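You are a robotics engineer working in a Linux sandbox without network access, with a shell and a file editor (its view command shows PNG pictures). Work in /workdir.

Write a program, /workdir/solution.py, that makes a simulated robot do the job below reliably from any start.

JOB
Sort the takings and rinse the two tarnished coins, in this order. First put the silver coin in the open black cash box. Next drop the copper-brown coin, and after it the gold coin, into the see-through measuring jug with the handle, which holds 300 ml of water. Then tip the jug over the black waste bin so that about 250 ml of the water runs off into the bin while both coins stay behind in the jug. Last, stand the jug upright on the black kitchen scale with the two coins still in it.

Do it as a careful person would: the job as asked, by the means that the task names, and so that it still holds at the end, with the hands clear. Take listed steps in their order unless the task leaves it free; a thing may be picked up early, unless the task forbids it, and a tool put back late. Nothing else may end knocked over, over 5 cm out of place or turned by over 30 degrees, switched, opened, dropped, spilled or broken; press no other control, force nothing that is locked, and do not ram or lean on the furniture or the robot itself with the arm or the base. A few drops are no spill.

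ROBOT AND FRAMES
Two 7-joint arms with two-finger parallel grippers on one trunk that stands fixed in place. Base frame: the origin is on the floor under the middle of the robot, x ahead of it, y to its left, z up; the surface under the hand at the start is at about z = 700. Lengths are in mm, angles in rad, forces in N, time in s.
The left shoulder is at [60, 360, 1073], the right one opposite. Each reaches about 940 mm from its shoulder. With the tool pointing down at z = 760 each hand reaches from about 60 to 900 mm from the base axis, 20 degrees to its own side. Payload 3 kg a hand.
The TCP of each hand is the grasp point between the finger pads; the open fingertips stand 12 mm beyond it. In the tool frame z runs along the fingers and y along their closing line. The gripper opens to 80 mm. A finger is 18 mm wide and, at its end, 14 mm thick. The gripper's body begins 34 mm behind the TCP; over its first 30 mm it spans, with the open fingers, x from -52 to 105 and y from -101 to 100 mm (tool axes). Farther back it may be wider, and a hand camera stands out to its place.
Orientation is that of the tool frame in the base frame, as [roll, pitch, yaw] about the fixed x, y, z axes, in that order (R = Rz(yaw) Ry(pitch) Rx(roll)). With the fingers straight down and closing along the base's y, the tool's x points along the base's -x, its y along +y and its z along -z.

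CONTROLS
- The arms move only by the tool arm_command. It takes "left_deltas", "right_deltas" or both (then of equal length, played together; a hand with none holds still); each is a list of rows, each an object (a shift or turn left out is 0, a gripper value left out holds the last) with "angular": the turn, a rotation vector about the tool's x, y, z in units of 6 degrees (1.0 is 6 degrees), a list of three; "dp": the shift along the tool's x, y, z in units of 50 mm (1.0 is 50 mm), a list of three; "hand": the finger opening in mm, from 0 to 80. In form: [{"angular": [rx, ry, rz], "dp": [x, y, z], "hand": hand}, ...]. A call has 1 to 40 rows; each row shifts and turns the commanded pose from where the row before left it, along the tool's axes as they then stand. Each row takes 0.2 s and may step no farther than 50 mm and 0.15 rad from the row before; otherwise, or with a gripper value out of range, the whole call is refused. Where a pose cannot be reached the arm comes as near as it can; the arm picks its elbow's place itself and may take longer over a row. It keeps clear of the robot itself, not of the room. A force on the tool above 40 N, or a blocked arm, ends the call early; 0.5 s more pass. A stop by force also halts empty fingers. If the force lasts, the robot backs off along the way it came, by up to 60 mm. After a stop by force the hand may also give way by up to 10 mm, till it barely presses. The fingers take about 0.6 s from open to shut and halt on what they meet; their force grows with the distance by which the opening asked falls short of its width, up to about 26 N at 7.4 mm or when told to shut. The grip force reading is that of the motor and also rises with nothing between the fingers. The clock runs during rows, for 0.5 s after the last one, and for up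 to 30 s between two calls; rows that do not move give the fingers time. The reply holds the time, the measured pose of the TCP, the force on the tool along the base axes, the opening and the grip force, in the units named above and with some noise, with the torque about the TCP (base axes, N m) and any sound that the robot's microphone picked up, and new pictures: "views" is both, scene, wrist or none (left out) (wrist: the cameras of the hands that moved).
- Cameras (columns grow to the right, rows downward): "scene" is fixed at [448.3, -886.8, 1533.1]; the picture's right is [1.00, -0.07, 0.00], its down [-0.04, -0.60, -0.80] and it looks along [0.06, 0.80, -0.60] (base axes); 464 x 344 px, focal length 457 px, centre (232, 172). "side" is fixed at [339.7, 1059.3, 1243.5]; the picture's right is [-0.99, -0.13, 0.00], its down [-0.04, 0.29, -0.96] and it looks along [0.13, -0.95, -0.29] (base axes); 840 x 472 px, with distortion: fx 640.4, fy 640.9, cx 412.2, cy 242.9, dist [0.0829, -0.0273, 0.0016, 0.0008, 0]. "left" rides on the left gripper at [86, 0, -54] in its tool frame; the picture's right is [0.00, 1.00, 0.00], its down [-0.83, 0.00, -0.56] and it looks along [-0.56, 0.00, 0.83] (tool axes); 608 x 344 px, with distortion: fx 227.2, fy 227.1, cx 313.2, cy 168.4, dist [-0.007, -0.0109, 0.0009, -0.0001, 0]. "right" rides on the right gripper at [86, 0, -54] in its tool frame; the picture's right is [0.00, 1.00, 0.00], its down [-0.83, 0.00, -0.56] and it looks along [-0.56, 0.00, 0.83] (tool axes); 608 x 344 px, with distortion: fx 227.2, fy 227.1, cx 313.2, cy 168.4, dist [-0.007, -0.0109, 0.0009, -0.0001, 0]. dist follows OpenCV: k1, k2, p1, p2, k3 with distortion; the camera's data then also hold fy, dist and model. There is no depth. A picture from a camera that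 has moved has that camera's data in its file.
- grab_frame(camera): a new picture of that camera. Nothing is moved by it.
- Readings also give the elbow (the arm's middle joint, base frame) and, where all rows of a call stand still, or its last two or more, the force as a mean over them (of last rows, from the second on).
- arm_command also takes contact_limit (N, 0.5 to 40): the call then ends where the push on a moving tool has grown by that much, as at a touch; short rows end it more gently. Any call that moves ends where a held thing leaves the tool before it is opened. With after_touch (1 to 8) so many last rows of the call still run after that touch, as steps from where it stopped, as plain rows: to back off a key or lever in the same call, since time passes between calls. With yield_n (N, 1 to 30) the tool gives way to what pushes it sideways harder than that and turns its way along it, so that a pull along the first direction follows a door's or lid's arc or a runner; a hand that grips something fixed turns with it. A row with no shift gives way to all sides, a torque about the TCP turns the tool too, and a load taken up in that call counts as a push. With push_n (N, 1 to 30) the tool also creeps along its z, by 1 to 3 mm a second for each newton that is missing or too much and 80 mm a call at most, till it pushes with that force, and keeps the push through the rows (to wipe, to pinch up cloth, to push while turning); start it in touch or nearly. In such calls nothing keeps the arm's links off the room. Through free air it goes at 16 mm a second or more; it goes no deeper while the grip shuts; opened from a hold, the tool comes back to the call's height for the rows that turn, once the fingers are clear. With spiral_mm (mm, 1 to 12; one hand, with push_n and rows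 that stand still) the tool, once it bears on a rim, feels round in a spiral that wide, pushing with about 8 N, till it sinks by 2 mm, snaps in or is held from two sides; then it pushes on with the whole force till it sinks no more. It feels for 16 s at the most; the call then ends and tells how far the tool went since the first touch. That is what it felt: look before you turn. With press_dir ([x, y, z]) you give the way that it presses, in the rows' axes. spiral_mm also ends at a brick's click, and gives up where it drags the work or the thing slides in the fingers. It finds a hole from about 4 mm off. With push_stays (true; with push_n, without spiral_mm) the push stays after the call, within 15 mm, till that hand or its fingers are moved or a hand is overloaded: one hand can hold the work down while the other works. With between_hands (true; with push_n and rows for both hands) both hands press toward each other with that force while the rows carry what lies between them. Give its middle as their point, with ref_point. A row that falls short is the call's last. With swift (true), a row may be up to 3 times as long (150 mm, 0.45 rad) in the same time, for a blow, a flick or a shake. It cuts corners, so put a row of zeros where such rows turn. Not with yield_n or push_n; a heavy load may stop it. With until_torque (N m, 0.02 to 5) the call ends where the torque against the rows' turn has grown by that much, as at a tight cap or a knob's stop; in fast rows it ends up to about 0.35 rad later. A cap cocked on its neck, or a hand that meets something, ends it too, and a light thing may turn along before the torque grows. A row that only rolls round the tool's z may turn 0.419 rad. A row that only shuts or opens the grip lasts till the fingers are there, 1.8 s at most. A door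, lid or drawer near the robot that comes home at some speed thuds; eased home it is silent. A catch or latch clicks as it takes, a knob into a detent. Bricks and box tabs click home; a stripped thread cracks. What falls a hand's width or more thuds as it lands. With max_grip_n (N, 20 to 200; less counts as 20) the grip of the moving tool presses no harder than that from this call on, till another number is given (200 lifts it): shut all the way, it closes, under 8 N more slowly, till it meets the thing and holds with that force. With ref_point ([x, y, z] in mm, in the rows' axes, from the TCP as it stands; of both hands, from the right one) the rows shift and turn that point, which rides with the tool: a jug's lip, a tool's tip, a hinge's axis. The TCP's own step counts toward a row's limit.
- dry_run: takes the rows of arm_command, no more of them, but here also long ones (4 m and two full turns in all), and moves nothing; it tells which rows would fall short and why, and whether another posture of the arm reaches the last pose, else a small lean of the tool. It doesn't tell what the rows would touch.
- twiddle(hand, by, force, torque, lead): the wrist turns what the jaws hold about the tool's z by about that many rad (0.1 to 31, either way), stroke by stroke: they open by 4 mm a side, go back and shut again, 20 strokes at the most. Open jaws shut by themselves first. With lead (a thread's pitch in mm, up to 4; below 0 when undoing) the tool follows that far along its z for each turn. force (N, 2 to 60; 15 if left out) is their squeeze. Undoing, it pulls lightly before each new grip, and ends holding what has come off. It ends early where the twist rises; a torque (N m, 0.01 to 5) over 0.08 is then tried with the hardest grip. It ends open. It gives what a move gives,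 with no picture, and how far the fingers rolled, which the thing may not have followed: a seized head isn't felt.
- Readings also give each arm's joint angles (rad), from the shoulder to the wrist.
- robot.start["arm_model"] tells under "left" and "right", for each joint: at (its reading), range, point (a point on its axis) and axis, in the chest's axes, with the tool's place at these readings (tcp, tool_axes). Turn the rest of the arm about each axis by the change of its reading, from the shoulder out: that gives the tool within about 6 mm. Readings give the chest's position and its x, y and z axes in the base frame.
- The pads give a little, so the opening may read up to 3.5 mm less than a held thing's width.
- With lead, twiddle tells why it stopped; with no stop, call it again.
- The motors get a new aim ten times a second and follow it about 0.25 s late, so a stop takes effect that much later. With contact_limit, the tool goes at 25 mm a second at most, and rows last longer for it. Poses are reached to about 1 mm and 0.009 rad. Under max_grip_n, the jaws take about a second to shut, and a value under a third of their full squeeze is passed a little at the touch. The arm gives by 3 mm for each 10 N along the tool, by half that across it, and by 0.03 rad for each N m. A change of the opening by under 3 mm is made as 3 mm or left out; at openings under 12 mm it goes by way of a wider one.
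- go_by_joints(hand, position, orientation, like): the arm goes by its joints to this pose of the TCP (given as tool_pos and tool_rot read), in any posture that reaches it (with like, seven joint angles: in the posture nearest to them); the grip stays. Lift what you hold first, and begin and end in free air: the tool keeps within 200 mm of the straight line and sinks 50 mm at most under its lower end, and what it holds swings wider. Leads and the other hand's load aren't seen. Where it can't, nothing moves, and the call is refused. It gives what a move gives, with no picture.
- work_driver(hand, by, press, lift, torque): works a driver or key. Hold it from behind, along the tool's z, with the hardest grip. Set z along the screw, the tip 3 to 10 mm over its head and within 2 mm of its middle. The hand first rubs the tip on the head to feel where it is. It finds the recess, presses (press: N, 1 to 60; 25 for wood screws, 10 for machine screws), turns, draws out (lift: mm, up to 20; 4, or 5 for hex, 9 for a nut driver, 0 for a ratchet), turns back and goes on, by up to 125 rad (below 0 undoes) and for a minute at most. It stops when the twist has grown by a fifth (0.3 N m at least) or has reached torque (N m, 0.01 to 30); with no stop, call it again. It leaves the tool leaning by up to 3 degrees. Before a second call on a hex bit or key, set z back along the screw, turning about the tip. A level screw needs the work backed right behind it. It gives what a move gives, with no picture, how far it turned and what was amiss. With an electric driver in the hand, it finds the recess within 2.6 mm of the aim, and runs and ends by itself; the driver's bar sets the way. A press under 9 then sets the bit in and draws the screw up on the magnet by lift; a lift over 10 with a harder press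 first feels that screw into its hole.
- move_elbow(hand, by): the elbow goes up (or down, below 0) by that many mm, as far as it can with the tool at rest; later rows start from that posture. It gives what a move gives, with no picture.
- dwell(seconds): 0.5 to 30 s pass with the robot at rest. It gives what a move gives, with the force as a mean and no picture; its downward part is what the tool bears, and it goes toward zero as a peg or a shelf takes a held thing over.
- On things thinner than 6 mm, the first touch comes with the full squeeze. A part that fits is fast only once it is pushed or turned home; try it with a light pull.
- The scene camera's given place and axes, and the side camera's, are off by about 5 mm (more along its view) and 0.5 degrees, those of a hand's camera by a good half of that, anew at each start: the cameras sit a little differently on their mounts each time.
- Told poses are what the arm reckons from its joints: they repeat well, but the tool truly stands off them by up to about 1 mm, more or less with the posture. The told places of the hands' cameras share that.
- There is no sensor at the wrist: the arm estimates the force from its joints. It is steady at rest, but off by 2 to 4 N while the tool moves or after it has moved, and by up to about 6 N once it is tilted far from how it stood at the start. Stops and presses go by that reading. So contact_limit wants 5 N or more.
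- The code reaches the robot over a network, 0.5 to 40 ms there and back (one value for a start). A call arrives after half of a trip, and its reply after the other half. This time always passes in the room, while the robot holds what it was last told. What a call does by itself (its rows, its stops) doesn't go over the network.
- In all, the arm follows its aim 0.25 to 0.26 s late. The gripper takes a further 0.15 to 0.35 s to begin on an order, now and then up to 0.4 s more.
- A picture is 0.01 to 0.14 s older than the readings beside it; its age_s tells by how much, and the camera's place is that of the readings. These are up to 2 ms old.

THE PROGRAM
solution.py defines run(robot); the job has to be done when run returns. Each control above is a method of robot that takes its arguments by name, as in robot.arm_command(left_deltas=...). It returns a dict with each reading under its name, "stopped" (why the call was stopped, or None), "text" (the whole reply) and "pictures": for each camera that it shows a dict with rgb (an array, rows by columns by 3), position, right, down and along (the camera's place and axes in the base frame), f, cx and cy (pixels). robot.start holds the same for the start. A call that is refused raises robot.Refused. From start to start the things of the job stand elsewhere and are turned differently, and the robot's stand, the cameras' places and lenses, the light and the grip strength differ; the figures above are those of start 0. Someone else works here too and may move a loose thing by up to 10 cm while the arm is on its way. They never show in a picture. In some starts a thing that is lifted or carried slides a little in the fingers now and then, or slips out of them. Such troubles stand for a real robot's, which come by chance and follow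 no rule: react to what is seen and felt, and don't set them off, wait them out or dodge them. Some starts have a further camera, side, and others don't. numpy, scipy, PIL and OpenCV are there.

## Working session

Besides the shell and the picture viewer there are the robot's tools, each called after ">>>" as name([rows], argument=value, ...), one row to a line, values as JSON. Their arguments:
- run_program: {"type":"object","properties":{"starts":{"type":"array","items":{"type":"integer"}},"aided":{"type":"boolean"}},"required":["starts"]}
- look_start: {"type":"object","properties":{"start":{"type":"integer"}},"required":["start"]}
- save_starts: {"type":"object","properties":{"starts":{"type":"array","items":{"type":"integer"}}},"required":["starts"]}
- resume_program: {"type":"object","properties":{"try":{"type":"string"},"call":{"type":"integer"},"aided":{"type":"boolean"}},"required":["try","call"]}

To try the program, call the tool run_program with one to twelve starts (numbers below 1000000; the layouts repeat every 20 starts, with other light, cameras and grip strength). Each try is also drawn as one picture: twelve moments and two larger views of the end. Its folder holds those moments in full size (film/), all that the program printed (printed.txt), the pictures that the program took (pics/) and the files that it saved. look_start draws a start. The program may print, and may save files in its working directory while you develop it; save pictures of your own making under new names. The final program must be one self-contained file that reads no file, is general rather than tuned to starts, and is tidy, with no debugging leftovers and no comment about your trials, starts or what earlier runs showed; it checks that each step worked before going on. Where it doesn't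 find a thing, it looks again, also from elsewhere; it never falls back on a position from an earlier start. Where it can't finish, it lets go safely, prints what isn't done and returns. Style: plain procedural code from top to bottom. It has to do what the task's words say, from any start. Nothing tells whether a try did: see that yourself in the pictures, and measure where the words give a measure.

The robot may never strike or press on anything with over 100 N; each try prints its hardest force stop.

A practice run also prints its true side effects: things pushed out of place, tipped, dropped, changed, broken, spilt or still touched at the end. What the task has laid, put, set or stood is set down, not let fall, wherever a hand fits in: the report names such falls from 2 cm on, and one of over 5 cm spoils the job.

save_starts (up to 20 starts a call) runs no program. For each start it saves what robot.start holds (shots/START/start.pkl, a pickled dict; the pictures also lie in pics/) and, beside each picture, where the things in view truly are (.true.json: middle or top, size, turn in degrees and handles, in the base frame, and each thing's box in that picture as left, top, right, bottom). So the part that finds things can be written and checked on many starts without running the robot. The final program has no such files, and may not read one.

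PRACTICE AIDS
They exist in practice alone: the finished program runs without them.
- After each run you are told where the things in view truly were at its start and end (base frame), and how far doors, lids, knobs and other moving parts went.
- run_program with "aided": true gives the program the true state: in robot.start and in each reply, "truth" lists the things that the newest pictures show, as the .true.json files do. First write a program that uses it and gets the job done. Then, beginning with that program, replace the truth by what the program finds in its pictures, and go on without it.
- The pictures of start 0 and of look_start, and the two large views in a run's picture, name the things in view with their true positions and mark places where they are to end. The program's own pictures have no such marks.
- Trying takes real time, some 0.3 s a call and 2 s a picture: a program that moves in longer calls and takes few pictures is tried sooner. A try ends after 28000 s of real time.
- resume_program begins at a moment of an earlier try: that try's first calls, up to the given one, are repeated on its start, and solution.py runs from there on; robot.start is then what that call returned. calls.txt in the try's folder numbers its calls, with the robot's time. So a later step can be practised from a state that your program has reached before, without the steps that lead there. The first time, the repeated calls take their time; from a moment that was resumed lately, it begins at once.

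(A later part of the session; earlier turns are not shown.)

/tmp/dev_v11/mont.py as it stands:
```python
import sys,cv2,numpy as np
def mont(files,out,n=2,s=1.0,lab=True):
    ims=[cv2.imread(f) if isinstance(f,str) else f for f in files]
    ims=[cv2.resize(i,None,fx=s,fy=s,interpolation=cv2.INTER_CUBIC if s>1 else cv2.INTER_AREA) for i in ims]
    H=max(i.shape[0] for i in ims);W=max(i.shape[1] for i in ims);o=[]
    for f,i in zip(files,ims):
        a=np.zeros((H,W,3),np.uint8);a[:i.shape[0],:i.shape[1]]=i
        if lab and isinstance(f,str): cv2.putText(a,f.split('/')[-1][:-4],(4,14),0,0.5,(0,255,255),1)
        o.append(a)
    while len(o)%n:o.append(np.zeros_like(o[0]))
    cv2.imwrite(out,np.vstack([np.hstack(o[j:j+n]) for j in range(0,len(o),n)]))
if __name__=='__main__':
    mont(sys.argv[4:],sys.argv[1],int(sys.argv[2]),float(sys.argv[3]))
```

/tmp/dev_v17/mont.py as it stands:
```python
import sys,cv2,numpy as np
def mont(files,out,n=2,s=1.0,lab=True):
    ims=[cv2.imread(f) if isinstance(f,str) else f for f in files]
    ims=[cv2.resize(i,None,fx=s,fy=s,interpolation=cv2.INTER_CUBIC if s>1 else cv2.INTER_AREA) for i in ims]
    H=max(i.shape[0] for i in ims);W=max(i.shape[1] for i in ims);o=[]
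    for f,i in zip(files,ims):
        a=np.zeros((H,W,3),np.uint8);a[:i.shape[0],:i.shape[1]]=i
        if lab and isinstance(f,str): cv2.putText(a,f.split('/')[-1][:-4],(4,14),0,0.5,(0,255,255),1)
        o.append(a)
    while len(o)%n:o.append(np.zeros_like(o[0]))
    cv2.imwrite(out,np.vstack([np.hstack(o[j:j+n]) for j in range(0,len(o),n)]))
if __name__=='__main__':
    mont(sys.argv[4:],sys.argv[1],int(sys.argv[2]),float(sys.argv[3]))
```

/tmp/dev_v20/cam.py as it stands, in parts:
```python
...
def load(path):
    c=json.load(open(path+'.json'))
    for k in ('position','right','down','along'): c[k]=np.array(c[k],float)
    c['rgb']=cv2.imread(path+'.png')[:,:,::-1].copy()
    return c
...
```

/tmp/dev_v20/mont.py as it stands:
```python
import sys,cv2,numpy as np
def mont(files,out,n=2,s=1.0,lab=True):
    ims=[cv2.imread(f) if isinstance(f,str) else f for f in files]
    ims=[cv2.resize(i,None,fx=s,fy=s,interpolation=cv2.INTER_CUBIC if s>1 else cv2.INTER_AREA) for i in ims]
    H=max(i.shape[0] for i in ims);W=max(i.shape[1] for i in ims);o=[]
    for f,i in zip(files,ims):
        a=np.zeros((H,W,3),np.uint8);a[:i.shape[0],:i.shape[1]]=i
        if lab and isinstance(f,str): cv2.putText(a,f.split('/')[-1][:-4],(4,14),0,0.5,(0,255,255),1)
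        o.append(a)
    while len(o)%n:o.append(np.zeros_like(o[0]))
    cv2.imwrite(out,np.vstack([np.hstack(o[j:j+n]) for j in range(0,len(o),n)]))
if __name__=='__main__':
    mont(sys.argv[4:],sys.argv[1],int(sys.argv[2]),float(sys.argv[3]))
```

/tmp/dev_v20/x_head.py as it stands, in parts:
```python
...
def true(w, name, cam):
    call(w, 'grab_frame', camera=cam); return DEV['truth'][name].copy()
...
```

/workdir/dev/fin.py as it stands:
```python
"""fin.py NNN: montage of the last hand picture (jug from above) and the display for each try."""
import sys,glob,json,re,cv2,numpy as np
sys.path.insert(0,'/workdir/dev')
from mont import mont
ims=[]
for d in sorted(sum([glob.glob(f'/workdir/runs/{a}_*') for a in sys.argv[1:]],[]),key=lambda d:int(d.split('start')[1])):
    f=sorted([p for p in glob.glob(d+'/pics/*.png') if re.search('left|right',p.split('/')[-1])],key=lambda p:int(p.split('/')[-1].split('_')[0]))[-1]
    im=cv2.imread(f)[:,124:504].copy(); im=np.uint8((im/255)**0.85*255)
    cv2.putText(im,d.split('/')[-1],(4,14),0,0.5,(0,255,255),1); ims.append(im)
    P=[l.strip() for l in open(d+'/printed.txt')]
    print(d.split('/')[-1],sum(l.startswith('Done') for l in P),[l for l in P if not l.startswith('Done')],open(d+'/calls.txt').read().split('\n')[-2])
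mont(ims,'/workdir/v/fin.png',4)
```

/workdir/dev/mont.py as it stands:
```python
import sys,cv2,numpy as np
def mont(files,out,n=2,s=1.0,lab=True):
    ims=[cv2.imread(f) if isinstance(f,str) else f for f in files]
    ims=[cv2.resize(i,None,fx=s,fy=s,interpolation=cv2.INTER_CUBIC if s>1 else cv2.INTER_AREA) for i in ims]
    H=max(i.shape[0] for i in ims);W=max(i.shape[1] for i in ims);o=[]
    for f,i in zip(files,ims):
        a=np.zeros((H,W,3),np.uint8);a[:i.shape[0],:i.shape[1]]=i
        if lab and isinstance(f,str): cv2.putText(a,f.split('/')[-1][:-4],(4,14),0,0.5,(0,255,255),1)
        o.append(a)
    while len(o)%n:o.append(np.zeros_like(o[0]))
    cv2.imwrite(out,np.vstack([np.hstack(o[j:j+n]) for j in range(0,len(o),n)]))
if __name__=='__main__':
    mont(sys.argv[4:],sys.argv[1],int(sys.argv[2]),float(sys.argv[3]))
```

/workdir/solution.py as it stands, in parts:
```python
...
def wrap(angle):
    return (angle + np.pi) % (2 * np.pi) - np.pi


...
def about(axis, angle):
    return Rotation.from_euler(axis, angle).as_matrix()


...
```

>>> run_program(starts=[110,111,112,113,114,115,116,117,118,119])

```text
start 110: the program ran to its end; ended at 257 s after 159 calls; force stops 0; side effects: none; picture: runs/031_start110/film.png
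truly, at the start (base frame, mm): coin middle [410.0, -107.0, 701.0], turned 115.0 degrees; cash box middle [730.0, -303.0, 726.0], turned 31.0 degrees; coin middle [411.0, -187.0, 701.0], turned -161.0 degrees; measuring jug middle [520.0, -65.0, 772.0], turned -90.0 degrees; coin middle [405.0, 150.0, 701.0], turned -90.0 degrees; waste bin middle [510.0, 350.0, 835.0], turned -90.0 degrees; kitchen scale pan top [778.0, 80.0, 718.0], turned -90.0 degrees
truly, at the end (base frame, mm): coin middle [747.0, -329.0, 705.0], turned -27.0 degrees; cash box middle [730.0, -303.0, 727.0], turned 31.0 degrees; coin middle [789.0, 49.0, 723.0], turned 151.0 degrees; measuring jug middle [787.0, 95.0, 790.0], turned 64.0 degrees; coin middle [764.0, 51.0, 723.0], turned 177.0 degrees; waste bin middle [510.0, 350.0, 835.0], turned -90.0 degrees; kitchen scale pan top [778.0, 80.0, 718.0], turned -90.0 degrees
truly, parts that move: cash box lid turns from 0 (shut) to 105 (open) degrees: 105 at the start, 105 to 105 on the way, 105 at the end; kitchen scale tare button slides from 0 (shut) to 2 (open) mm: -0 at the start, -0 to -0 on the way, -0 at the end; cupboard door turns from 0 (shut) to 110 (open) degrees: 0 at the start, 0 to 0 on the way, 0 at the end; cash box key turns from 0 (shut) to 90 (open) degrees: 0 at the start, 0 to 0 on the way, 0 at the end; mailer lid turns from 0 (shut) to 125 (open) degrees: -0 at the start, -0 to -0 on the way, -0 at the end; equals key slides from 0 (shut) to 2 (open) mm: -0 at the start, -0 to -0 on the way, -0 at the end; three key slides from 0 (shut) to 2 (open) mm: -0 at the start, -0 to -0 on the way, -0 at the end; plus key slides from 0 (shut) to 2 (open) mm: -0 at the start, -0 to -0 on the way, -0 at the end
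Done: the silver coin into the cash box
Done: the copper coin into the jug
Done: the gold coin into the jug
Done: pouring the water off
Done: the jug onto the scale

start 111: the program ran to its end; ended at 236 s after 171 calls; force stops 0; side effects: none; picture: runs/031_start111/film.png
truly, at the start (base frame, mm): coin middle [453.0, 79.0, 701.0], turned 109.0 degrees; cash box middle [547.0, -348.0, 726.0], turned 131.0 degrees; coin middle [369.0, 1.0, 701.0], turned 126.0 degrees; measuring jug middle [534.0, 11.0, 772.0], turned -135.0 degrees; coin middle [605.0, 244.0, 701.0], turned -135.0 degrees; waste bin middle [820.0, 311.0, 835.0], turned -135.0 degrees; kitchen scale pan top [819.0, -69.0, 718.0], turned -135.0 degrees
truly, at the end (base frame, mm): coin middle [560.0, -337.0, 705.0], turned 53.0 degrees; cash box middle [547.0, -348.0, 727.0], turned 131.0 degrees; coin middle [835.0, -95.0, 723.0], turned 131.0 degrees; measuring jug middle [812.0, -55.0, 790.0], turned 132.0 degrees; coin middle [854.0, -80.0, 723.0], turned 177.0 degrees; waste bin middle [820.0, 311.0, 835.0], turned -135.0 degrees; kitchen scale pan top [819.0, -69.0, 718.0], turned -135.0 degrees
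truly, parts that move: glass cleaner trigger turns from 0 (shut) to 20 (open) degrees: -0 at the start, -0 to -0 on the way, -0 at the end; kitchen scale tare button slides from 0 (shut) to 2 (open) mm: -0 at the start, -0 to -0 on the way, -0 at the end; cash box key turns from 0 (shut) to 90 (open) degrees: 0 at the start, 0 to 0 on the way, 0 at the end; cupboard door turns from 0 (shut) to 110 (open) degrees: 0 at the start, 0 to 0 on the way, 0 at the end; cash box lid turns from 0 (shut) to 105 (open) degrees: 105 at the start, 105 to 105 on the way, 105 at the end; mailer lid turns from 0 (shut) to 125 (open) degrees: -0 at the start, -0 to -0 on the way, -0 at the end; equals key slides from 0 (shut) to 2 (open) mm: -0 at the start, -0 to -0 on the way, -0 at the end; plus key slides from 0 (shut) to 2 (open) mm: -0 at the start, -0 to -0 on the way, -0 at the end
Done: the silver coin into the cash box
Done: the copper coin into the jug
Done: the gold coin into the jug
Done: pouring the water off
Done: the jug onto the scale

start 112: the program ran to its end; ended at 280 s after 190 calls; force stops 0; side effects: none; picture: runs/031_start112/film.png
truly, at the start (base frame, mm): coin middle [448.0, 152.0, 701.0], turned -177.0 degrees; cash box middle [549.0, -204.0, 726.0], turned -131.0 degrees; coin middle [416.0, 124.0, 701.0], turned 51.0 degrees; measuring jug middle [561.0, 107.0, 772.0], turned -51.0 degrees; coin middle [640.0, 350.0, 701.0], turned -135.0 degrees; waste bin middle [856.0, 417.0, 835.0], turned -135.0 degrees; kitchen scale pan top [854.0, 37.0, 718.0], turned -135.0 degrees; cash box lid middle [647.0, -290.0, 834.0], turned to 105.0 degrees (shut 0.0, open 105.0)
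truly, at the end (base frame, mm): coin middle [536.0, -191.0, 705.0], turned 174.0 degrees; cash box middle [549.0, -204.0, 727.0], turned -131.0 degrees; coin middle [881.0, 17.0, 723.0], turned -87.0 degrees; measuring jug middle [849.0, 53.0, 790.0], turned 123.0 degrees; coin middle [882.0, 16.0, 725.0], turned 56.0 degrees; waste bin middle [856.0, 417.0, 835.0], turned -135.0 degrees; kitchen scale pan top [854.0, 37.0, 718.0], turned -135.0 degrees
truly, parts that move: cash box lid turns from 0 (shut) to 105 (open) degrees: 105 at the start, 105 to 105 on the way, 105 at the end; glass cleaner trigger turns from 0 (shut) to 20 (open) degrees: -0 at the start, -0 to -0 on the way, -0 at the end; cash box key turns from 0 (shut) to 90 (open) degrees: 0 at the start, 0 to 0 on the way, 0 at the end; kitchen scale tare button slides from 0 (shut) to 2 (open) mm: -0 at the start, -0 to -0 on the way, -0 at the end; cupboard door turns from 0 (shut) to 110 (open) degrees: 0 at the start, 0 to 0 on the way, 0 at the end; mailer lid turns from 0 (shut) to 125 (open) degrees: -0 at the start, -0 to -0 on the way, -0 at the end; equals key slides from 0 (shut) to 2 (open) mm: -0 at the start, -0 to -0 on the way, -0 at the end; plus key slides from 0 (shut) to 2 (open) mm: -0 at the start, -0 to -0 on the way, -0 at the end
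Done: the silver coin into the cash box
Done: the copper coin into the jug
Done: the gold coin into the jug
Done: pouring the water off
Done: the jug onto the scale

start 113: the program ran to its end; ended at 207 s after 132 calls; force stops 0; side effects: none; picture: runs/031_start113/film.png
truly, at the start (base frame, mm): coin middle [455.0, -220.0, 701.0], turned -90.0 degrees; cash box middle [815.0, -368.0, 726.0], turned -169.0 degrees; coin middle [464.0, -286.0, 701.0], turned 85.0 degrees; measuring jug middle [577.0, -201.0, 772.0], turned -93.0 degrees; coin middle [467.0, 92.0, 701.0], turned 26.0 degrees; waste bin middle [560.0, 300.0, 835.0], turned -90.0 degrees; kitchen scale pan top [828.0, 30.0, 718.0], turned -90.0 degrees
truly, at the end (base frame, mm): coin middle [816.0, -353.0, 705.0], turned 145.0 degrees; cash box middle [815.0, -368.0, 727.0], turned -169.0 degrees; coin middle [844.0, 59.0, 723.0], turned 44.0 degrees; measuring jug middle [812.0, 24.0, 790.0], turned -151.0 degrees; coin middle [859.0, 39.0, 723.0], turned 140.0 degrees; waste bin middle [560.0, 300.0, 835.0], turned -90.0 degrees; kitchen scale pan top [828.0, 30.0, 718.0], turned -90.0 degrees
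truly, parts that move: kitchen scale tare button slides from 0 (shut) to 2 (open) mm: -0 at the start, -0 to -0 on the way, -0 at the end; cash box key turns from 0 (shut) to 90 (open) degrees: 0 at the start, 0 to 0 on the way, 0 at the end; cupboard door turns from 0 (shut) to 110 (open) degrees: 0 at the start, 0 to 0 on the way, 0 at the end; cash box lid turns from 0 (shut) to 105 (open) degrees: 105 at the start, 105 to 105 on the way, 105 at the end; glass cleaner trigger turns from 0 (shut) to 20 (open) degrees: -0 at the start, -0 to -0 on the way, -0 at the end; mailer lid turns from 0 (shut) to 125 (open) degrees: -0 at the start, -0 to -0 on the way, -0 at the end; equals key slides from 0 (shut) to 2 (open) mm: -0 at the start, -0 to -0 on the way, -0 at the end; minus key slides from 0 (shut) to 2 (open) mm: -0 at the start, -0 to -0 on the way, -0 at the end
Done: the silver coin into the cash box
Done: the copper coin into the jug
Done: the gold coin into the jug
Done: pouring the water off
Done: the jug onto the scale

start 114: the program ran to its end; ended at 205 s after 133 calls; force stops 0; side effects: none; picture: runs/031_start114/film.png
truly, at the start (base frame, mm): coin middle [466.0, -195.0, 701.0], turned -165.0 degrees; cash box middle [766.0, -344.0, 726.0], turned -161.0 degrees; coin middle [472.0, -271.0, 701.0], turned 177.0 degrees; measuring jug middle [577.0, -112.0, 772.0], turned -172.0 degrees; coin middle [455.0, 100.0, 701.0], turned -90.0 degrees; waste bin middle [560.0, 300.0, 835.0], turned -90.0 degrees; kitchen scale pan top [828.0, 30.0, 718.0], turned -90.0 degrees
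truly, at the end (base frame, mm): coin middle [768.0, -332.0, 705.0], turned 94.0 degrees; cash box middle [766.0, -344.0, 727.0], turned -161.0 degrees; coin middle [842.0, -1.0, 723.0], turned 132.0 degrees; measuring jug middle [826.0, 45.0, 790.0], turned 110.0 degrees; coin middle [843.0, -2.0, 725.0], turned -1.0 degrees; waste bin middle [560.0, 300.0, 835.0], turned -90.0 degrees; kitchen scale pan top [828.0, 30.0, 718.0], turned -90.0 degrees
truly, parts that move: cash box key turns from 0 (shut) to 90 (open) degrees: 0 at the start, 0 to 0 on the way, 0 at the end; kitchen scale tare button slides from 0 (shut) to 2 (open) mm: -0 at the start, -0 to -0 on the way, -0 at the end; cash box lid turns from 0 (shut) to 105 (open) degrees: 105 at the start, 105 to 105 on the way, 105 at the end; cupboard door turns from 0 (shut) to 110 (open) degrees: 0 at the start, 0 to 0 on the way, 0 at the end; mailer lid turns from 0 (shut) to 125 (open) degrees: -0 at the start, -0 to -0 on the way, -0 at the end; equals key slides from 0 (shut) to 2 (open) mm: -0 at the start, -0 to -0 on the way, -0 at the end; plus key slides from 0 (shut) to 2 (open) mm: -0 at the start, -0 to -0 on the way, -0 at the end; minus key slides from 0 (shut) to 2 (open) mm: -0 at the start, -0 to -0 on the way, -0 at the end
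Done: the silver coin into the cash box
Done: the copper coin into the jug
Done: the gold coin into the jug
Done: pouring the water off
Done: the jug onto the scale

start 115: the program ran to its end; ended at 204 s after 138 calls; force stops 0; side effects: none; picture: runs/031_start115/film.png
truly, at the start (base frame, mm): coin middle [380.0, 35.0, 701.0], turned 35.0 degrees; cash box middle [525.0, -236.0, 726.0], turned 140.0 degrees; coin middle [357.0, -3.0, 701.0], turned -135.0 degrees; measuring jug middle [563.0, 32.0, 772.0], turned 117.0 degrees; coin middle [640.0, 279.0, 701.0], turned -135.0 degrees; waste bin middle [856.0, 347.0, 835.0], turned -135.0 degrees; kitchen scale pan top [854.0, -34.0, 718.0], turned -135.0 degrees
truly, at the end (base frame, mm): coin middle [538.0, -226.0, 705.0], turned -81.0 degrees; cash box middle [525.0, -236.0, 727.0], turned 140.0 degrees; coin middle [878.0, -46.0, 723.0], turned -150.0 degrees; measuring jug middle [837.0, -37.0, 790.0], turned 145.0 degrees; coin middle [879.0, -35.0, 725.0], turned -3.0 degrees; waste bin middle [856.0, 347.0, 835.0], turned -135.0 degrees; kitchen scale pan top [854.0, -34.0, 718.0], turned -135.0 degrees
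truly, parts that move: cash box lid turns from 0 (shut) to 105 (open) degrees: 105 at the start, 105 to 105 on the way, 105 at the end; glass cleaner trigger turns from 0 (shut) to 20 (open) degrees: -0 at the start, -0 to -0 on the way, -0 at the end; cash box key turns from 0 (shut) to 90 (open) degrees: 0 at the start, 0 to 0 on the way, 0 at the end; kitchen scale tare button slides from 0 (shut) to 2 (open) mm: -0 at the start, -0 to -0 on the way, -0 at the end; cupboard door turns from 0 (shut) to 110 (open) degrees: 0 at the start, 0 to 0 on the way, 0 at the end; mailer lid turns from 0 (shut) to 125 (open) degrees: -0 at the start, -0 to -0 on the way, -0 at the end; equals key slides from 0 (shut) to 2 (open) mm: -0 at the start, -0 to -0 on the way, -0 at the end; plus key slides from 0 (shut) to 2 (open) mm: -0 at the start, -0 to -0 on the way, -0 at the end
Done: the silver coin into the cash box
Done: the copper coin into the jug
Done: the gold coin into the jug
Done: pouring the water off
Done: the jug onto the scale

start 116: the program ran to its end; ended at 257 s after 175 calls; force stops 0; side effects: none; picture: runs/031_start116/film.png
truly, at the start (base frame, mm): coin middle [466.0, 49.0, 701.0], turned -151.0 degrees; cash box middle [624.0, -302.0, 726.0], turned -36.0 degrees; coin middle [392.0, -39.0, 701.0], turned -135.0 degrees; measuring jug middle [612.0, 8.0, 772.0], turned -44.0 degrees; coin middle [675.0, 244.0, 701.0], turned -135.0 degrees; waste bin middle [891.0, 311.0, 835.0], turned -135.0 degrees; kitchen scale pan top [890.0, -69.0, 718.0], turned -135.0 degrees; cash box lid middle [701.0, -197.0, 834.0], turned to 105.0 degrees (shut 0.0, open 105.0)
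truly, at the end (base frame, mm): coin middle [617.0, -317.0, 705.0], turned -80.0 degrees; cash box middle [624.0, -302.0, 727.0], turned -36.0 degrees; coin middle [914.0, -57.0, 723.0], turned 106.0 degrees; measuring jug middle [877.0, -86.0, 790.0], turned -159.0 degrees; coin middle [925.0, -80.0, 723.0], turned 177.0 degrees; waste bin middle [891.0, 311.0, 835.0], turned -135.0 degrees; kitchen scale pan top [890.0, -69.0, 718.0], turned -135.0 degrees
truly, parts that move: cash box lid turns from 0 (shut) to 105 (open) degrees: 105 at the start, 105 to 105 on the way, 105 at the end; kitchen scale tare button slides from 0 (shut) to 2 (open) mm: -0 at the start, -0 to -0 on the way, -0 at the end; cupboard door turns from 0 (shut) to 110 (open) degrees: 0 at the start, 0 to 0 on the way, 0 at the end; cash box key turns from 0 (shut) to 90 (open) degrees: 0 at the start, 0 to 0 on the way, 0 at the end; mailer lid turns from 0 (shut) to 125 (open) degrees: -0 at the start, -0 to -0 on the way, -0 at the end; equals key slides from 0 (shut) to 2 (open) mm: -0 at the start, -0 to -0 on the way, -0 at the end; plus key slides from 0 (shut) to 2 (open) mm: -0 at the start, -0 to -0 on the way, -0 at the end; minus key slides from 0 (shut) to 2 (open) mm: -0 at the start, -0 to -0 on the way, -0 at the end
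Done: the silver coin into the cash box
Done: the copper coin into the jug
Done: the gold coin into the jug
Done: pouring the water off
Done: the jug onto the scale

start 117: the program ran to its end; ended at 254 s after 172 calls; force stops 0; side effects: none; picture: runs/031_start117/film.png
truly, at the start (base frame, mm): coin middle [515.0, 161.0, 701.0], turned 92.0 degrees; cash box middle [541.0, -167.0, 726.0], turned -54.0 degrees; coin middle [416.0, 36.0, 701.0], turned 104.0 degrees; measuring jug middle [609.0, 100.0, 772.0], turned 61.0 degrees; coin middle [675.0, 315.0, 701.0], turned -135.0 degrees; waste bin middle [891.0, 382.0, 835.0], turned -135.0 degrees; kitchen scale pan top [890.0, 2.0, 718.0], turned -135.0 degrees; cash box lid middle [646.0, -90.0, 834.0], turned to 105.0 degrees (shut 0.0, open 105.0)
truly, at the end (base frame, mm): coin middle [521.0, -180.0, 705.0], turned -156.0 degrees; cash box middle [541.0, -167.0, 727.0], turned -54.0 degrees; coin middle [897.0, -18.0, 723.0], turned -177.0 degrees; measuring jug middle [861.0, 13.0, 790.0], turned 160.0 degrees; coin middle [910.0, 3.0, 723.0], turned -19.0 degrees; waste bin middle [891.0, 382.0, 835.0], turned -135.0 degrees; kitchen scale pan top [890.0, 2.0, 718.0], turned -135.0 degrees
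truly, parts that move: cash box lid turns from 0 (shut) to 105 (open) degrees: 105 at the start, 105 to 105 on the way, 105 at the end; kitchen scale tare button slides from 0 (shut) to 2 (open) mm: -0 at the start, -0 to -0 on the way, -0 at the end; cash box key turns from 0 (shut) to 90 (open) degrees: 0 at the start, 0 to 0 on the way, 0 at the end; cupboard door turns from 0 (shut) to 110 (open) degrees: 0 at the start, 0 to 0 on the way, 0 at the end; mailer lid turns from 0 (shut) to 125 (open) degrees: -0 at the start, -0 to -0 on the way, -0 at the end; equals key slides from 0 (shut) to 2 (open) mm: -0 at the start, -0 to -0 on the way, -0 at the end; minus key slides from 0 (shut) to 2 (open) mm: -0 at the start, -0 to -0 on the way, -0 at the end; three key slides from 0 (shut) to 2 (open) mm: -0 at the start, -0 to -0 on the way, -0 at the end
Done: the silver coin into the cash box
Done: the copper coin into the jug
Done: the gold coin into the jug
Done: pouring the water off
Done: the jug onto the scale

start 118: the program ran to its end; ended at 214 s after 136 calls; force stops 0; side effects: none; picture: runs/031_start118/film.png
truly, at the start (base frame, mm): coin middle [398.0, -128.0, 701.0], turned 34.0 degrees; cash box middle [672.0, -305.0, 726.0], turned -17.0 degrees; coin middle [392.0, -188.0, 701.0], turned -120.0 degrees; measuring jug middle [520.0, -65.0, 772.0], turned -90.0 degrees; coin middle [405.0, 150.0, 701.0], turned -90.0 degrees; waste bin middle [510.0, 350.0, 835.0], turned -90.0 degrees; kitchen scale pan top [778.0, 80.0, 718.0], turned -90.0 degrees
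truly, at the end (base frame, mm): coin middle [669.0, -317.0, 705.0], turned 69.0 degrees; cash box middle [672.0, -305.0, 727.0], turned -17.0 degrees; coin middle [796.0, 49.0, 723.0], turned 45.0 degrees; measuring jug middle [789.0, 95.0, 790.0], turned 71.0 degrees; coin middle [772.0, 48.0, 723.0], turned -177.0 degrees; waste bin middle [510.0, 350.0, 835.0], turned -90.0 degrees; kitchen scale pan top [778.0, 80.0, 718.0], turned -90.0 degrees
truly, parts that move: cash box lid turns from 0 (shut) to 105 (open) degrees: 105 at the start, 105 to 105 on the way, 105 at the end; kitchen scale tare button slides from 0 (shut) to 2 (open) mm: -0 at the start, -0 to -0 on the way, -0 at the end; cash box key turns from 0 (shut) to 90 (open) degrees: 0 at the start, 0 to 0 on the way, 0 at the end; cupboard door turns from 0 (shut) to 110 (open) degrees: 0 at the start, 0 to 0 on the way, 0 at the end; mailer lid turns from 0 (shut) to 125 (open) degrees: -0 at the start, -0 to -0 on the way, -0 at the end; equals key slides from 0 (shut) to 2 (open) mm: -0 at the start, -0 to -0 on the way, -0 at the end; plus key slides from 0 (shut) to 2 (open) mm: -0 at the start, -0 to -0 on the way, -0 at the end; minus key slides from 0 (shut) to 2 (open) mm: -0 at the start, -0 to -0 on the way, -0 at the end
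Done: the silver coin into the cash box
Done: the copper coin into the jug
Done: the gold coin into the jug
Done: pouring the water off
Done: the jug onto the scale

start 119: the program ran to its end; ended at 217 s after 149 calls; force stops 0; side effects: none; picture: runs/031_start119/film.png
truly, at the start (base frame, mm): coin middle [414.0, 124.0, 701.0], turned -135.0 degrees; cash box middle [539.0, -209.0, 726.0], turned -43.0 degrees; coin middle [357.0, 67.0, 701.0], turned -135.0 degrees; measuring jug middle [566.0, 112.0, 772.0], turned 83.0 degrees; coin middle [631.0, 332.0, 701.0], turned 87.0 degrees; waste bin middle [856.0, 417.0, 835.0], turned -135.0 degrees; kitchen scale pan top [854.0, 37.0, 718.0], turned -135.0 degrees; cash box lid middle [627.0, -114.0, 834.0], turned to 105.0 degrees (shut 0.0, open 105.0)
truly, at the end (base frame, mm): coin middle [526.0, -220.0, 705.0], turned -87.0 degrees; cash box middle [539.0, -209.0, 727.0], turned -43.0 degrees; coin middle [878.0, 13.0, 723.0], turned 67.0 degrees; measuring jug middle [849.0, 52.0, 790.0], turned 131.0 degrees; coin middle [892.0, 33.0, 723.0], turned 154.0 degrees; waste bin middle [856.0, 417.0, 835.0], turned -135.0 degrees; kitchen scale pan top [854.0, 37.0, 718.0], turned -135.0 degrees
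truly, parts that move: cash box lid turns from 0 (shut) to 105 (open) degrees: 105 at the start, 105 to 105 on the way, 105 at the end; glass cleaner trigger turns from 0 (shut) to 20 (open) degrees: -0 at the start, -0 to -0 on the way, -0 at the end; kitchen scale tare button slides from 0 (shut) to 2 (open) mm: -0 at the start, -0 to -0 on the way, -0 at the end; cash box key turns from 0 (shut) to 90 (open) degrees: 0 at the start, 0 to 0 on the way, 0 at the end; cupboard door turns from 0 (shut) to 110 (open) degrees: 0 at the start, 0 to 0 on the way, 0 at the end; mailer lid turns from 0 (shut) to 125 (open) degrees: -0 at the start, -0 to -0 on the way, -0 at the end; equals key slides from 0 (shut) to 2 (open) mm: -0 at the start, -0 to -0 on the way, -0 at the end; plus key slides from 0 (shut) to 2 (open) mm: -0 at the start, -0 to -0 on the way, -0 at the end
Done: the silver coin into the cash box
Done: the copper coin into the jug
Done: the gold coin into the jug
Done: pouring the water off
Done: the jug onto the scale
```

```bash
cd /workdir/dev; python3 fin.py 031
```

```text
031_start110 5 [] 159 256.6 s arm_command
031_start111 5 [] 171 235.8 s arm_command
031_start112 5 [] 190 280.0 s arm_command
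031_start113 5 [] 132 207.0 s arm_command
031_start114 5 [] 133 204.8 s arm_command
031_start115 5 [] 138 203.7 s arm_command
031_start116 5 [] 175 257.0 s arm_command
031_start117 5 [] 172 254.1 s arm_command
031_start118 5 [] 136 214.5 s arm_command
031_start119 5 [] 149 216.5 s arm_command
```

View /workdir/v/fin.png

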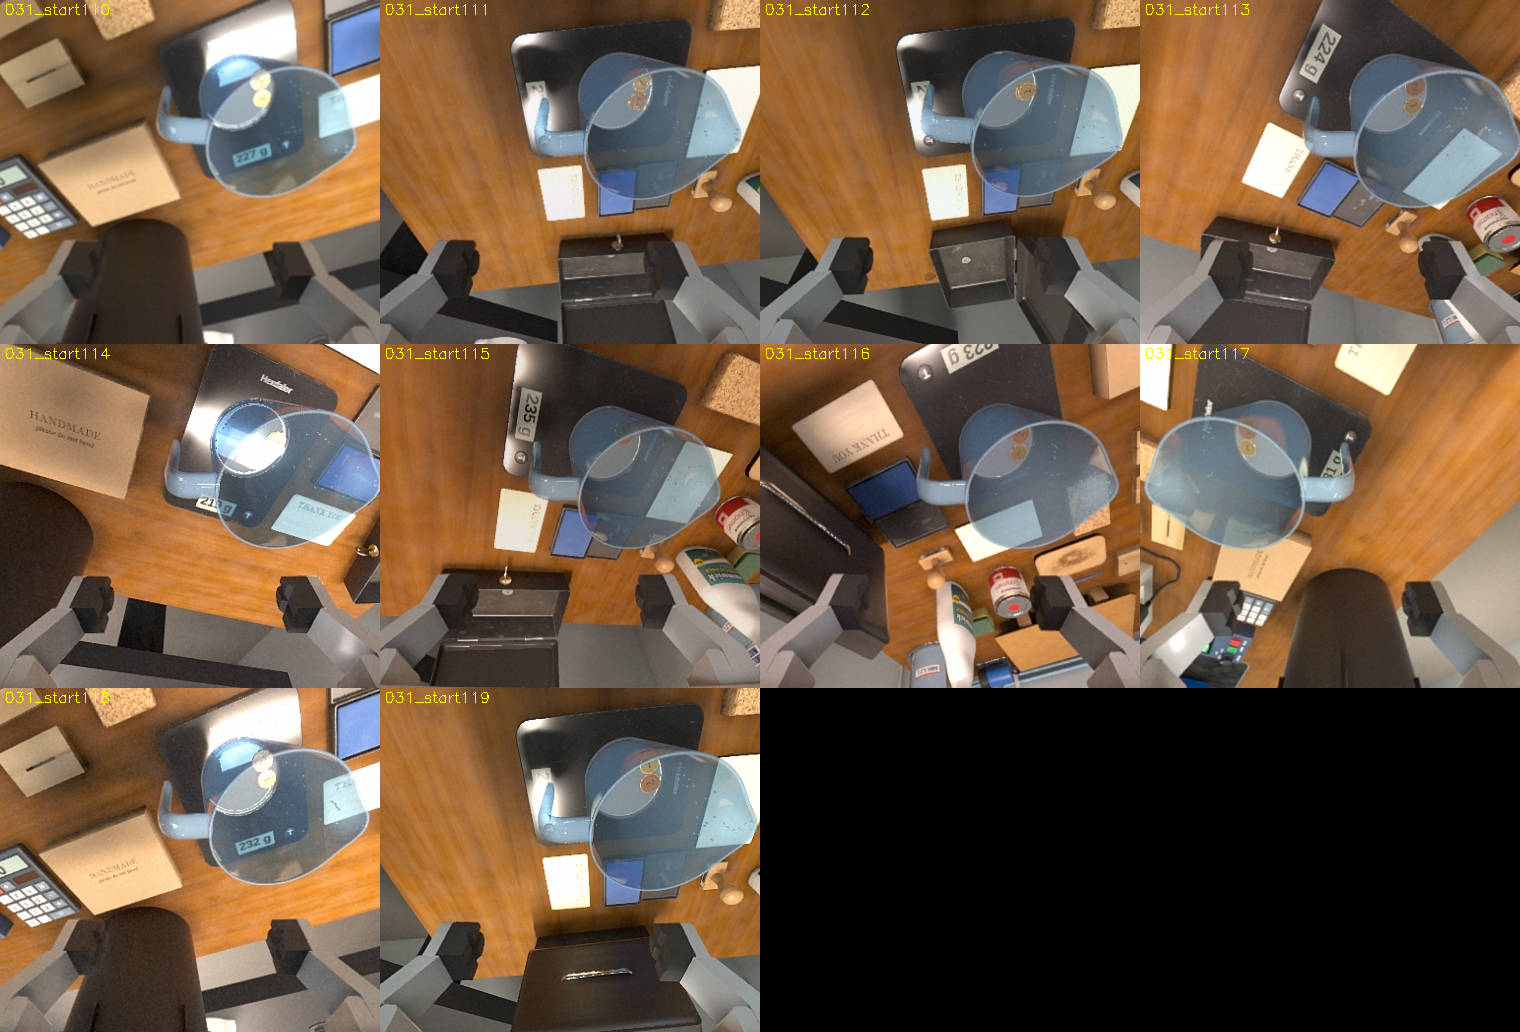

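```bash
cd /workdir/dev; cp ../solution.py /tmp/final_v31.py; rm -rf /tmp/dev_v31; cp -r /workdir/dev /tmp/dev_v31; cat truth.py; cat > j1.py <<'EOF'
from sl import *
import json,pickle
def layout(s):
    T={}
    for f in glob.glob(f'/workdir/shots/{s}/pics/*.true.json'):
        for t in json.load(open(f))['things']:
            n=t['name']; yaw=np.radians(t.get('yaw',0))
            if n=='coin': T[{21:'silver',26:'copper',23:'gold'}[int(round(max(t['size'][:2])))]]=np.array([*t['centre'][:2],0.])
            elif n=='measuring jug': T['jug']=np.array([t['centre'][0]-14.2*np.cos(yaw),t['centre'][1]-14.2*np.sin(yaw),yaw])
            elif n=='waste bin': T['bin']=np.array([*t['centre'][:2],yaw])
            elif n=='cash box': T['box']=np.array([*t['centre'][:2],yaw])
            elif n=='kitchen scale pan': T['scale']=np.array([*t['top'][:2],yaw])
    return T
if __name__=='__main__':
  for s in range(20):
    T=layout(s); b=T['bin']; R=about('z',b[2]+np.pi/2)[:2,:2]
    st_=pickle.load(open(f'/workdir/shots/{s}/start.pkl','rb'))
    loc=lambda p:(p[:2]-b[:2])@R+[510,350]
    print(s,'yaw %4.0f'%np.degrees(b[2]+np.pi/2),'robot',np.round(loc(np.zeros(2))),*[f"{n[:3]} {np.int32(np.round(loc(T[n])))}"+(' %4.0f'%np.degrees(wrap(T[n][2]-b[2]-np.pi/2)) if n in('jug','box','scale') else '') for n in('jug','box','scale','silver','copper','gold') if n in T],np.round(st_['chest position']))
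EOF
python3 j1.py
```

```text
import json,glob,pickle,numpy as np
def to_things(lst):
    T={}
    for t in lst:
        n=t['name']; yaw=np.radians(t.get('yaw',0))
        if n=='coin':
            k={21:'silver',26:'copper',23:'gold'}[int(round(max(t['size'][:2])))]
            T[k]=np.array([*t['centre'][:2],0.])
        elif n=='measuring jug':
            T['jug']=np.array([t['centre'][0]-14.2*np.cos(yaw),t['centre'][1]-14.2*np.sin(yaw),yaw])
        elif n=='waste bin': T['bin']=np.array([*t['centre'][:2],0.])
        elif n=='cash box': T['box']=np.array([*t['centre'][:2],yaw])
        elif n=='kitchen scale pan': T['scale']=np.array([*t['top'][:2],yaw])
    return T
def layout(s):
    T={}
    for f in glob.glob(f'/workdir/shots/{s}/pics/*.true.json'):
        T.update(to_things(json.load(open(f))['things']))
    return T,pickle.load(open(f'/workdir/shots/{s}/start.pkl','rb'))
if __name__=='__main__':
    for s in range(20):
        T,st=layout(s)
        print(s,' '.join(f"{k}({v[0]:.0f},{v[1]:.0f}"+(f",{np.degrees(v[2]):.0f})" if k in('jug','box','scale') else ')') for k,v in sorted(T.items())), list(st['pictures']), st['chest position'])
0 yaw    0 robot [0. 0.] jug [529 -61]  130 box [ 773 -312] -177 sca [778  80]  -90 sil [ 390 -129] cop [ 405 -250] gol [405 150] [   0.    0. 1073.]
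1 yaw  -45 robot [ 150. -450.] jug [ 526 -101]   93 box [ 752 -288]   10 sca [778  81]  -90 sil [ 415 -148] cop [ 405 -250] gol [405 151] [   0.   -0. 1073.]
2 yaw  -45 robot [ 150. -550.] jug [ 507 -130]   10 box [ 761 -320] -171 sca [779  80]  -90 sil [ 405 -170] cop [ 409 -215] gol [393 135] [   0.   -0. 1073.]
3 yaw  -45 robot [ 200. -550.] jug [539 -63]   91 box [ 779 -324]   -1 sca [777  80]  -90 sil [ 417 -116] cop [ 419 -216] gol [405 150] [   0.   -0. 1073.]
4 yaw  -45 robot [ 200. -550.] jug [534 -79]  179 box [ 795 -293]   22 sca [777  80]  -90 sil [ 398 -116] cop [ 407 -286] gol [405 150] [  -0.    0. 1073.]
5 yaw  -45 robot [ 150. -450.] jug [504 -56]   -6 box [ 755 -320] -166 sca [778  81]  -90 sil [ 410 -153] cop [ 407 -228] gol [405 151] [   0.    0. 1073.]
6 yaw    0 robot [-50.  50.] jug [497 -64]  -66 box [ 753 -269]    9 sca [778  80]  -90 sil [ 397 -140] cop [ 405 -250] gol [405 150] [  -0.   -0. 1073.]
7 yaw  -45 robot [ 150. -450.] jug [518 -90]   36 box [ 785 -284] -180 sca [778  81]  -90 sil [ 405 -170] cop [ 416 -257] gol [405 151] [   0.    0. 1073.]
8 yaw    0 robot [0. 0.] jug [524 -62]   65 box [ 661 -253] -180 sca [778  80]  -90 sil [ 394 -138] cop [ 405 -250] gol [405 150] [   0.    0. 1073.]
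9 yaw  -45 robot [ 150. -450.] jug [ 509 -130]   60 box [ 775 -274]   -8 sca [778  81]  -90 sil [ 405 -170] cop [ 419 -288] gol [401 139] [   0.   -0. 1073.]
10 yaw    0 robot [0. 0.] jug [520 -51]  -90 box [ 730 -303]   31 sca [778  80]  -90 sil [ 410 -107] cop [ 411 -187] gol [405 150] [  -0.    0. 1073.]
11 yaw  -45 robot [ 150. -450.] jug [520 -50]  -90 box [ 784 -310]  176 sca [778  81]  -90 sil [415 -74] cop [ 410 -188] gol [405 151] [   0.   -0. 1073.]
12 yaw  -45 robot [ 200. -550.] jug [506 -76]   -6 box [ 732 -306]  -86 sca [777  80]  -90 sil [ 409 -126] cop [ 406 -168] gol [405 150] [   0.    0. 1073.]
13 yaw    0 robot [-50.  50.] jug [ 528 -137]  -93 box [ 765 -318] -169 sca [778  80]  -90 sil [ 405 -170] cop [ 414 -236] gol [417 142] [   0.   -0. 1073.]
14 yaw    0 robot [-50.  50.] jug [541 -60] -172 box [ 716 -294] -161 sca [778  80]  -90 sil [ 416 -145] cop [ 422 -221] gol [405 150] [  -0.    0. 1073.]
15 yaw  -45 robot [ 149. -500.] jug [539 -84]  162 box [ 687 -296] -176 sca [777  80]  -90 sil [ 393 -206] cop [ 405 -250] gol [405 150] [   0.   -0. 1073.]
16 yaw  -45 robot [ 100. -500.] jug [513 -62]    1 box [ 755 -272]    9 sca [778  81]  -90 sil [ 395 -136] cop [ 405 -250] gol [405 150] [  -0.   -0. 1073.]
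17 yaw  -45 robot [ 150. -550.] jug [514 -62]  106 box [ 651 -286]   -9 sca [779  80]  -90 sil [400 -72] cop [ 419 -231] gol [405 150] [  -0.   -0. 1073.]
18 yaw    0 robot [0. 0.] jug [520 -51]  -90 box [ 672 -305]  -17 sca [778  80]  -90 sil [ 398 -128] cop [ 392 -188] gol [405 150] [   0.    0. 1073.]
19 yaw  -45 robot [ 200. -550.] jug [529 -82]  128 box [ 728 -317]    2 sca [777  80]  -90 sil [ 405 -170] cop [ 405 -250] gol [411 131] [  -0.   -0. 1073.]
```

```bash
cd /workdir/dev; grep -l "class " *.py; cat t11.py | head -50; cat hook_truth.py | head -50; python3 -c "
import pickle;s=pickle.load(open('/workdir/shots/0/start.pkl','rb'));print([k for k in s])"
```

```text
p1_head.py
from t2 import *
def bench_for(w):
    a=w['things']['scale'][2]+np.pi/2; g=w['things']['gold'][:2]; f=heading(a)[:2]; l=heading(a+np.pi/2)[:2]
    o=g-f*(35 if abs(a)<0.1 else 40)
    return np.float32([o+l*900,o-l*560,o-l*560+f*900,o+l*900+f*900])
rng=np.random.default_rng(0)
for s in map(int,sys.argv[2:]):
    w=mk(s); w['bench']=bench_for(w)
    for k in range(4):
        if sys.argv[1]=='box':
            loc=np.array([rng.uniform(-108,108),rng.uniform(-67,67),0]); o,ax=thing_frame(w,'box'); n,v='silver','box'
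        elif sys.argv[1]=='bin':
            o,ax=thing_frame(w,'bin'); a=bearing(w['things']['gold']-o)+rng.uniform(-.3,.3) if k==0 else a+rng.uniform(-.2,.2); loc=rng.uniform(108,150)*heading(a); n,v='gold','jug'
        else:
            a=rng.uniform(0,7); loc=rng.uniform(64,100)*heading(a); o,ax=thing_frame(w,'jug'); n,v='copper','jug'; w['things'].pop('silver',None)
        w['things'][n]=at_height(o+ax@loc,0); t=time.time()
        val,h,sl=plan_pinch(w,n,v); out=f'{s} {np.round(loc[:2])} pinch {val:.2f} {h[0]} {sl[1]}'
        if val<-1.15:
            r=plan_slide(w,n,v,val+0.15)
            if r:
                h,sl,g=r; p=press_pose(thing_frame(w,n)[0],*sl); _,e,gp=rate_paths(w,h,[[backed_off(p,130),backed_off(p,40),p,(p[0]+g-thing_frame(w,n)[0],p[1])]],hand_balls(0),(n,))
                w['things'][n]=at_height(g,0); v2=plan_pinch(w,n,v)
                out+=f' slide {h[0]} lean {sl[1]} roll {sl[2]} e{e[0]:.2f} g{gp[0]:.0f} to {np.round((g-o)@ax)[:2]} then {v2[0]:.2f} {v2[1][0]} {v2[2][1]}'
            else:
                out+=' NO SLIDE'
                if sys.argv[1]=='jug':
                    old=w['things']['jug']; w['things']['jug']=plan_shift(w,n); out+=f" shift {np.round(w['things']['jug']-old)} then {plan_pinch(w,n,v)[0]:.2f}"; w['things']['jug']=old
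        print(out,round(time.time()-t,1),flush=True)


# ======================= DEV TRUTH STUBS
def grab(w, cameras):
    return {c: call(w, 'grab_frame', camera=c)['pictures'][c] for c in cameras}
def survey(w):
    note_truth(w['robot'].start, w)
    log_look(w, 'start', None, None, w['robot'].start['pictures'])
    park(w, 'right')
    for hand, poses in (('left', [(420, 120, 1200, 0.1, -0.25), (660, 260, 1190, -0.1, -0.2)]), ('right', [(400, -220, 1200, -0.1, -0.25), (640, -150, 1160, 0.0, -0.25)])):
        for x, y, z, yaw, lean in poses:
            travel(w, hand, (np.array([x, y, z], float), tool_down(yaw, lean)))
            log_look(w, 'survey', hand, None, grab(w, [hand]))
        park(w, hand)
    log_look(w, 'parked', None, None, grab(w, ['scene', 'left', 'right']))
    w['things'] = {k: v.copy() for k, v in DEV['truth'].items()}
def check_place(w, hand, name):
    pics = grab(w, [hand] if name in COIN_WIDTH else [hand, 'scene', other_hand(hand)])
    log_look(w, 'check', hand, name, pics)
    old = w['things'][name]; new = DEV['truth'][name].copy(); w['things'][name] = new
    d = np.linalg.norm(new[:2] - old[:2]) + (0 if name in COIN_WIDTH else 80 * abs(wrap(new[2] - old[2])))
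    T('  check', name, round(d, 1))
    return d
def check_grip(w):
    hand = w['held'][0]
    log_look(w, 'grip', hand, 'jug', grab(w, [hand]))
    base, axes = jug_frame(w); t = DEV['raw']['jug']
    T('  grip: expected centre', np.round(base + axes @ [14.2, 0, 72.5]), 'yaw %.0f tilt %.1f' % (np.degrees(bearing(axes[:, 0])), np.degrees(np.arccos(min(1, axes[2, 2])))), 'true', t['centre'], t['yaw'], t['tilt'])
    if not holds_jug(w, hand): w['held'] = None
    return w['held'] is not None
def coin_arrived(w, hand, name, vessel, released):
    log_look(w, 'arrived', hand, name, grab(w, [hand, 'scene']))
    if not released:
        p = at_height(tool_pose(w, hand)[0], BENCH); yaw = None
        set_opening(w, hand, 80)
        for _ in range(2):
            yaw = go_and_look(w, hand, p, yaw)
            log_look(w, 'lost', hand, name, grab(w, [hand]))
    t = DEV['raw'][name]; T('  arrived', name, released, t['centre'], t['tilt'], t['when'])
    if released or (t['centre'][2] > 703 and np.linalg.norm(DEV['truth'][name][:2] - w['things'][vessel][:2]) < 90): return True
    w['things'][name] = DEV['truth'][name].copy()
    return False
['stopped', 'text', 'time_s', 'left_tool_pos', 'left_tool_rot', 'left_ft_force', 'left_moment', 'left_grip_width', 'left_grasp_force', 'left_joint angles', 'left_elbow', 'right_tool_pos', 'right_tool_rot', 'right_ft_force', 'right_moment', 'right_grip_width', 'right_grasp_force', 'right_joint angles', 'right_elbow', 'chest position', 'chest axes', 'pictures', 'arm_model']
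```

```bash
cd /workdir; cmp solution.py /tmp/final_v31.py && echo same; wc -l solution.py; ls runs | tail -5; ls runs/031 | head -30; ls dev
```

```text
same
1490 solution.py
031_start115
031_start116
031_start117
031_start118
031_start119
build.sh
cam.py
e1.py
e2.py
e3.py
e4.py
e5.py
f1.py
f10.py
f11.py
f12.py
f13.py
f2.py
f3.py
f4.py
f5.py
f6.py
f7.py
f8.py
f9.py
fin.py
g1.py
g2.py
g3.py
g4.py
g5.py
g6.py
h1.py
h2.py
h3.py
h4.py
h5.py
hook_log.py
hook_sight.py
hook_truth.py
i1.py
i2.py
i3.py
j1.py
kin.py
lk.py
lm.py
mkres.sh
mont.py
p1_head.py
p2_motion.py
p3_sight.py
p4_plan.py
p5_job.py
sl.py
sub.py
sumr.py
t1.py
t10.py
t11.py
t2.py
t3.py
t4.py
t5.py
t6.py
t7.py
t8.py
t9.py
truth.py
x1.py
x_head.py
xlib.pyls: cannot access 'runs/031': No such file or directory
```

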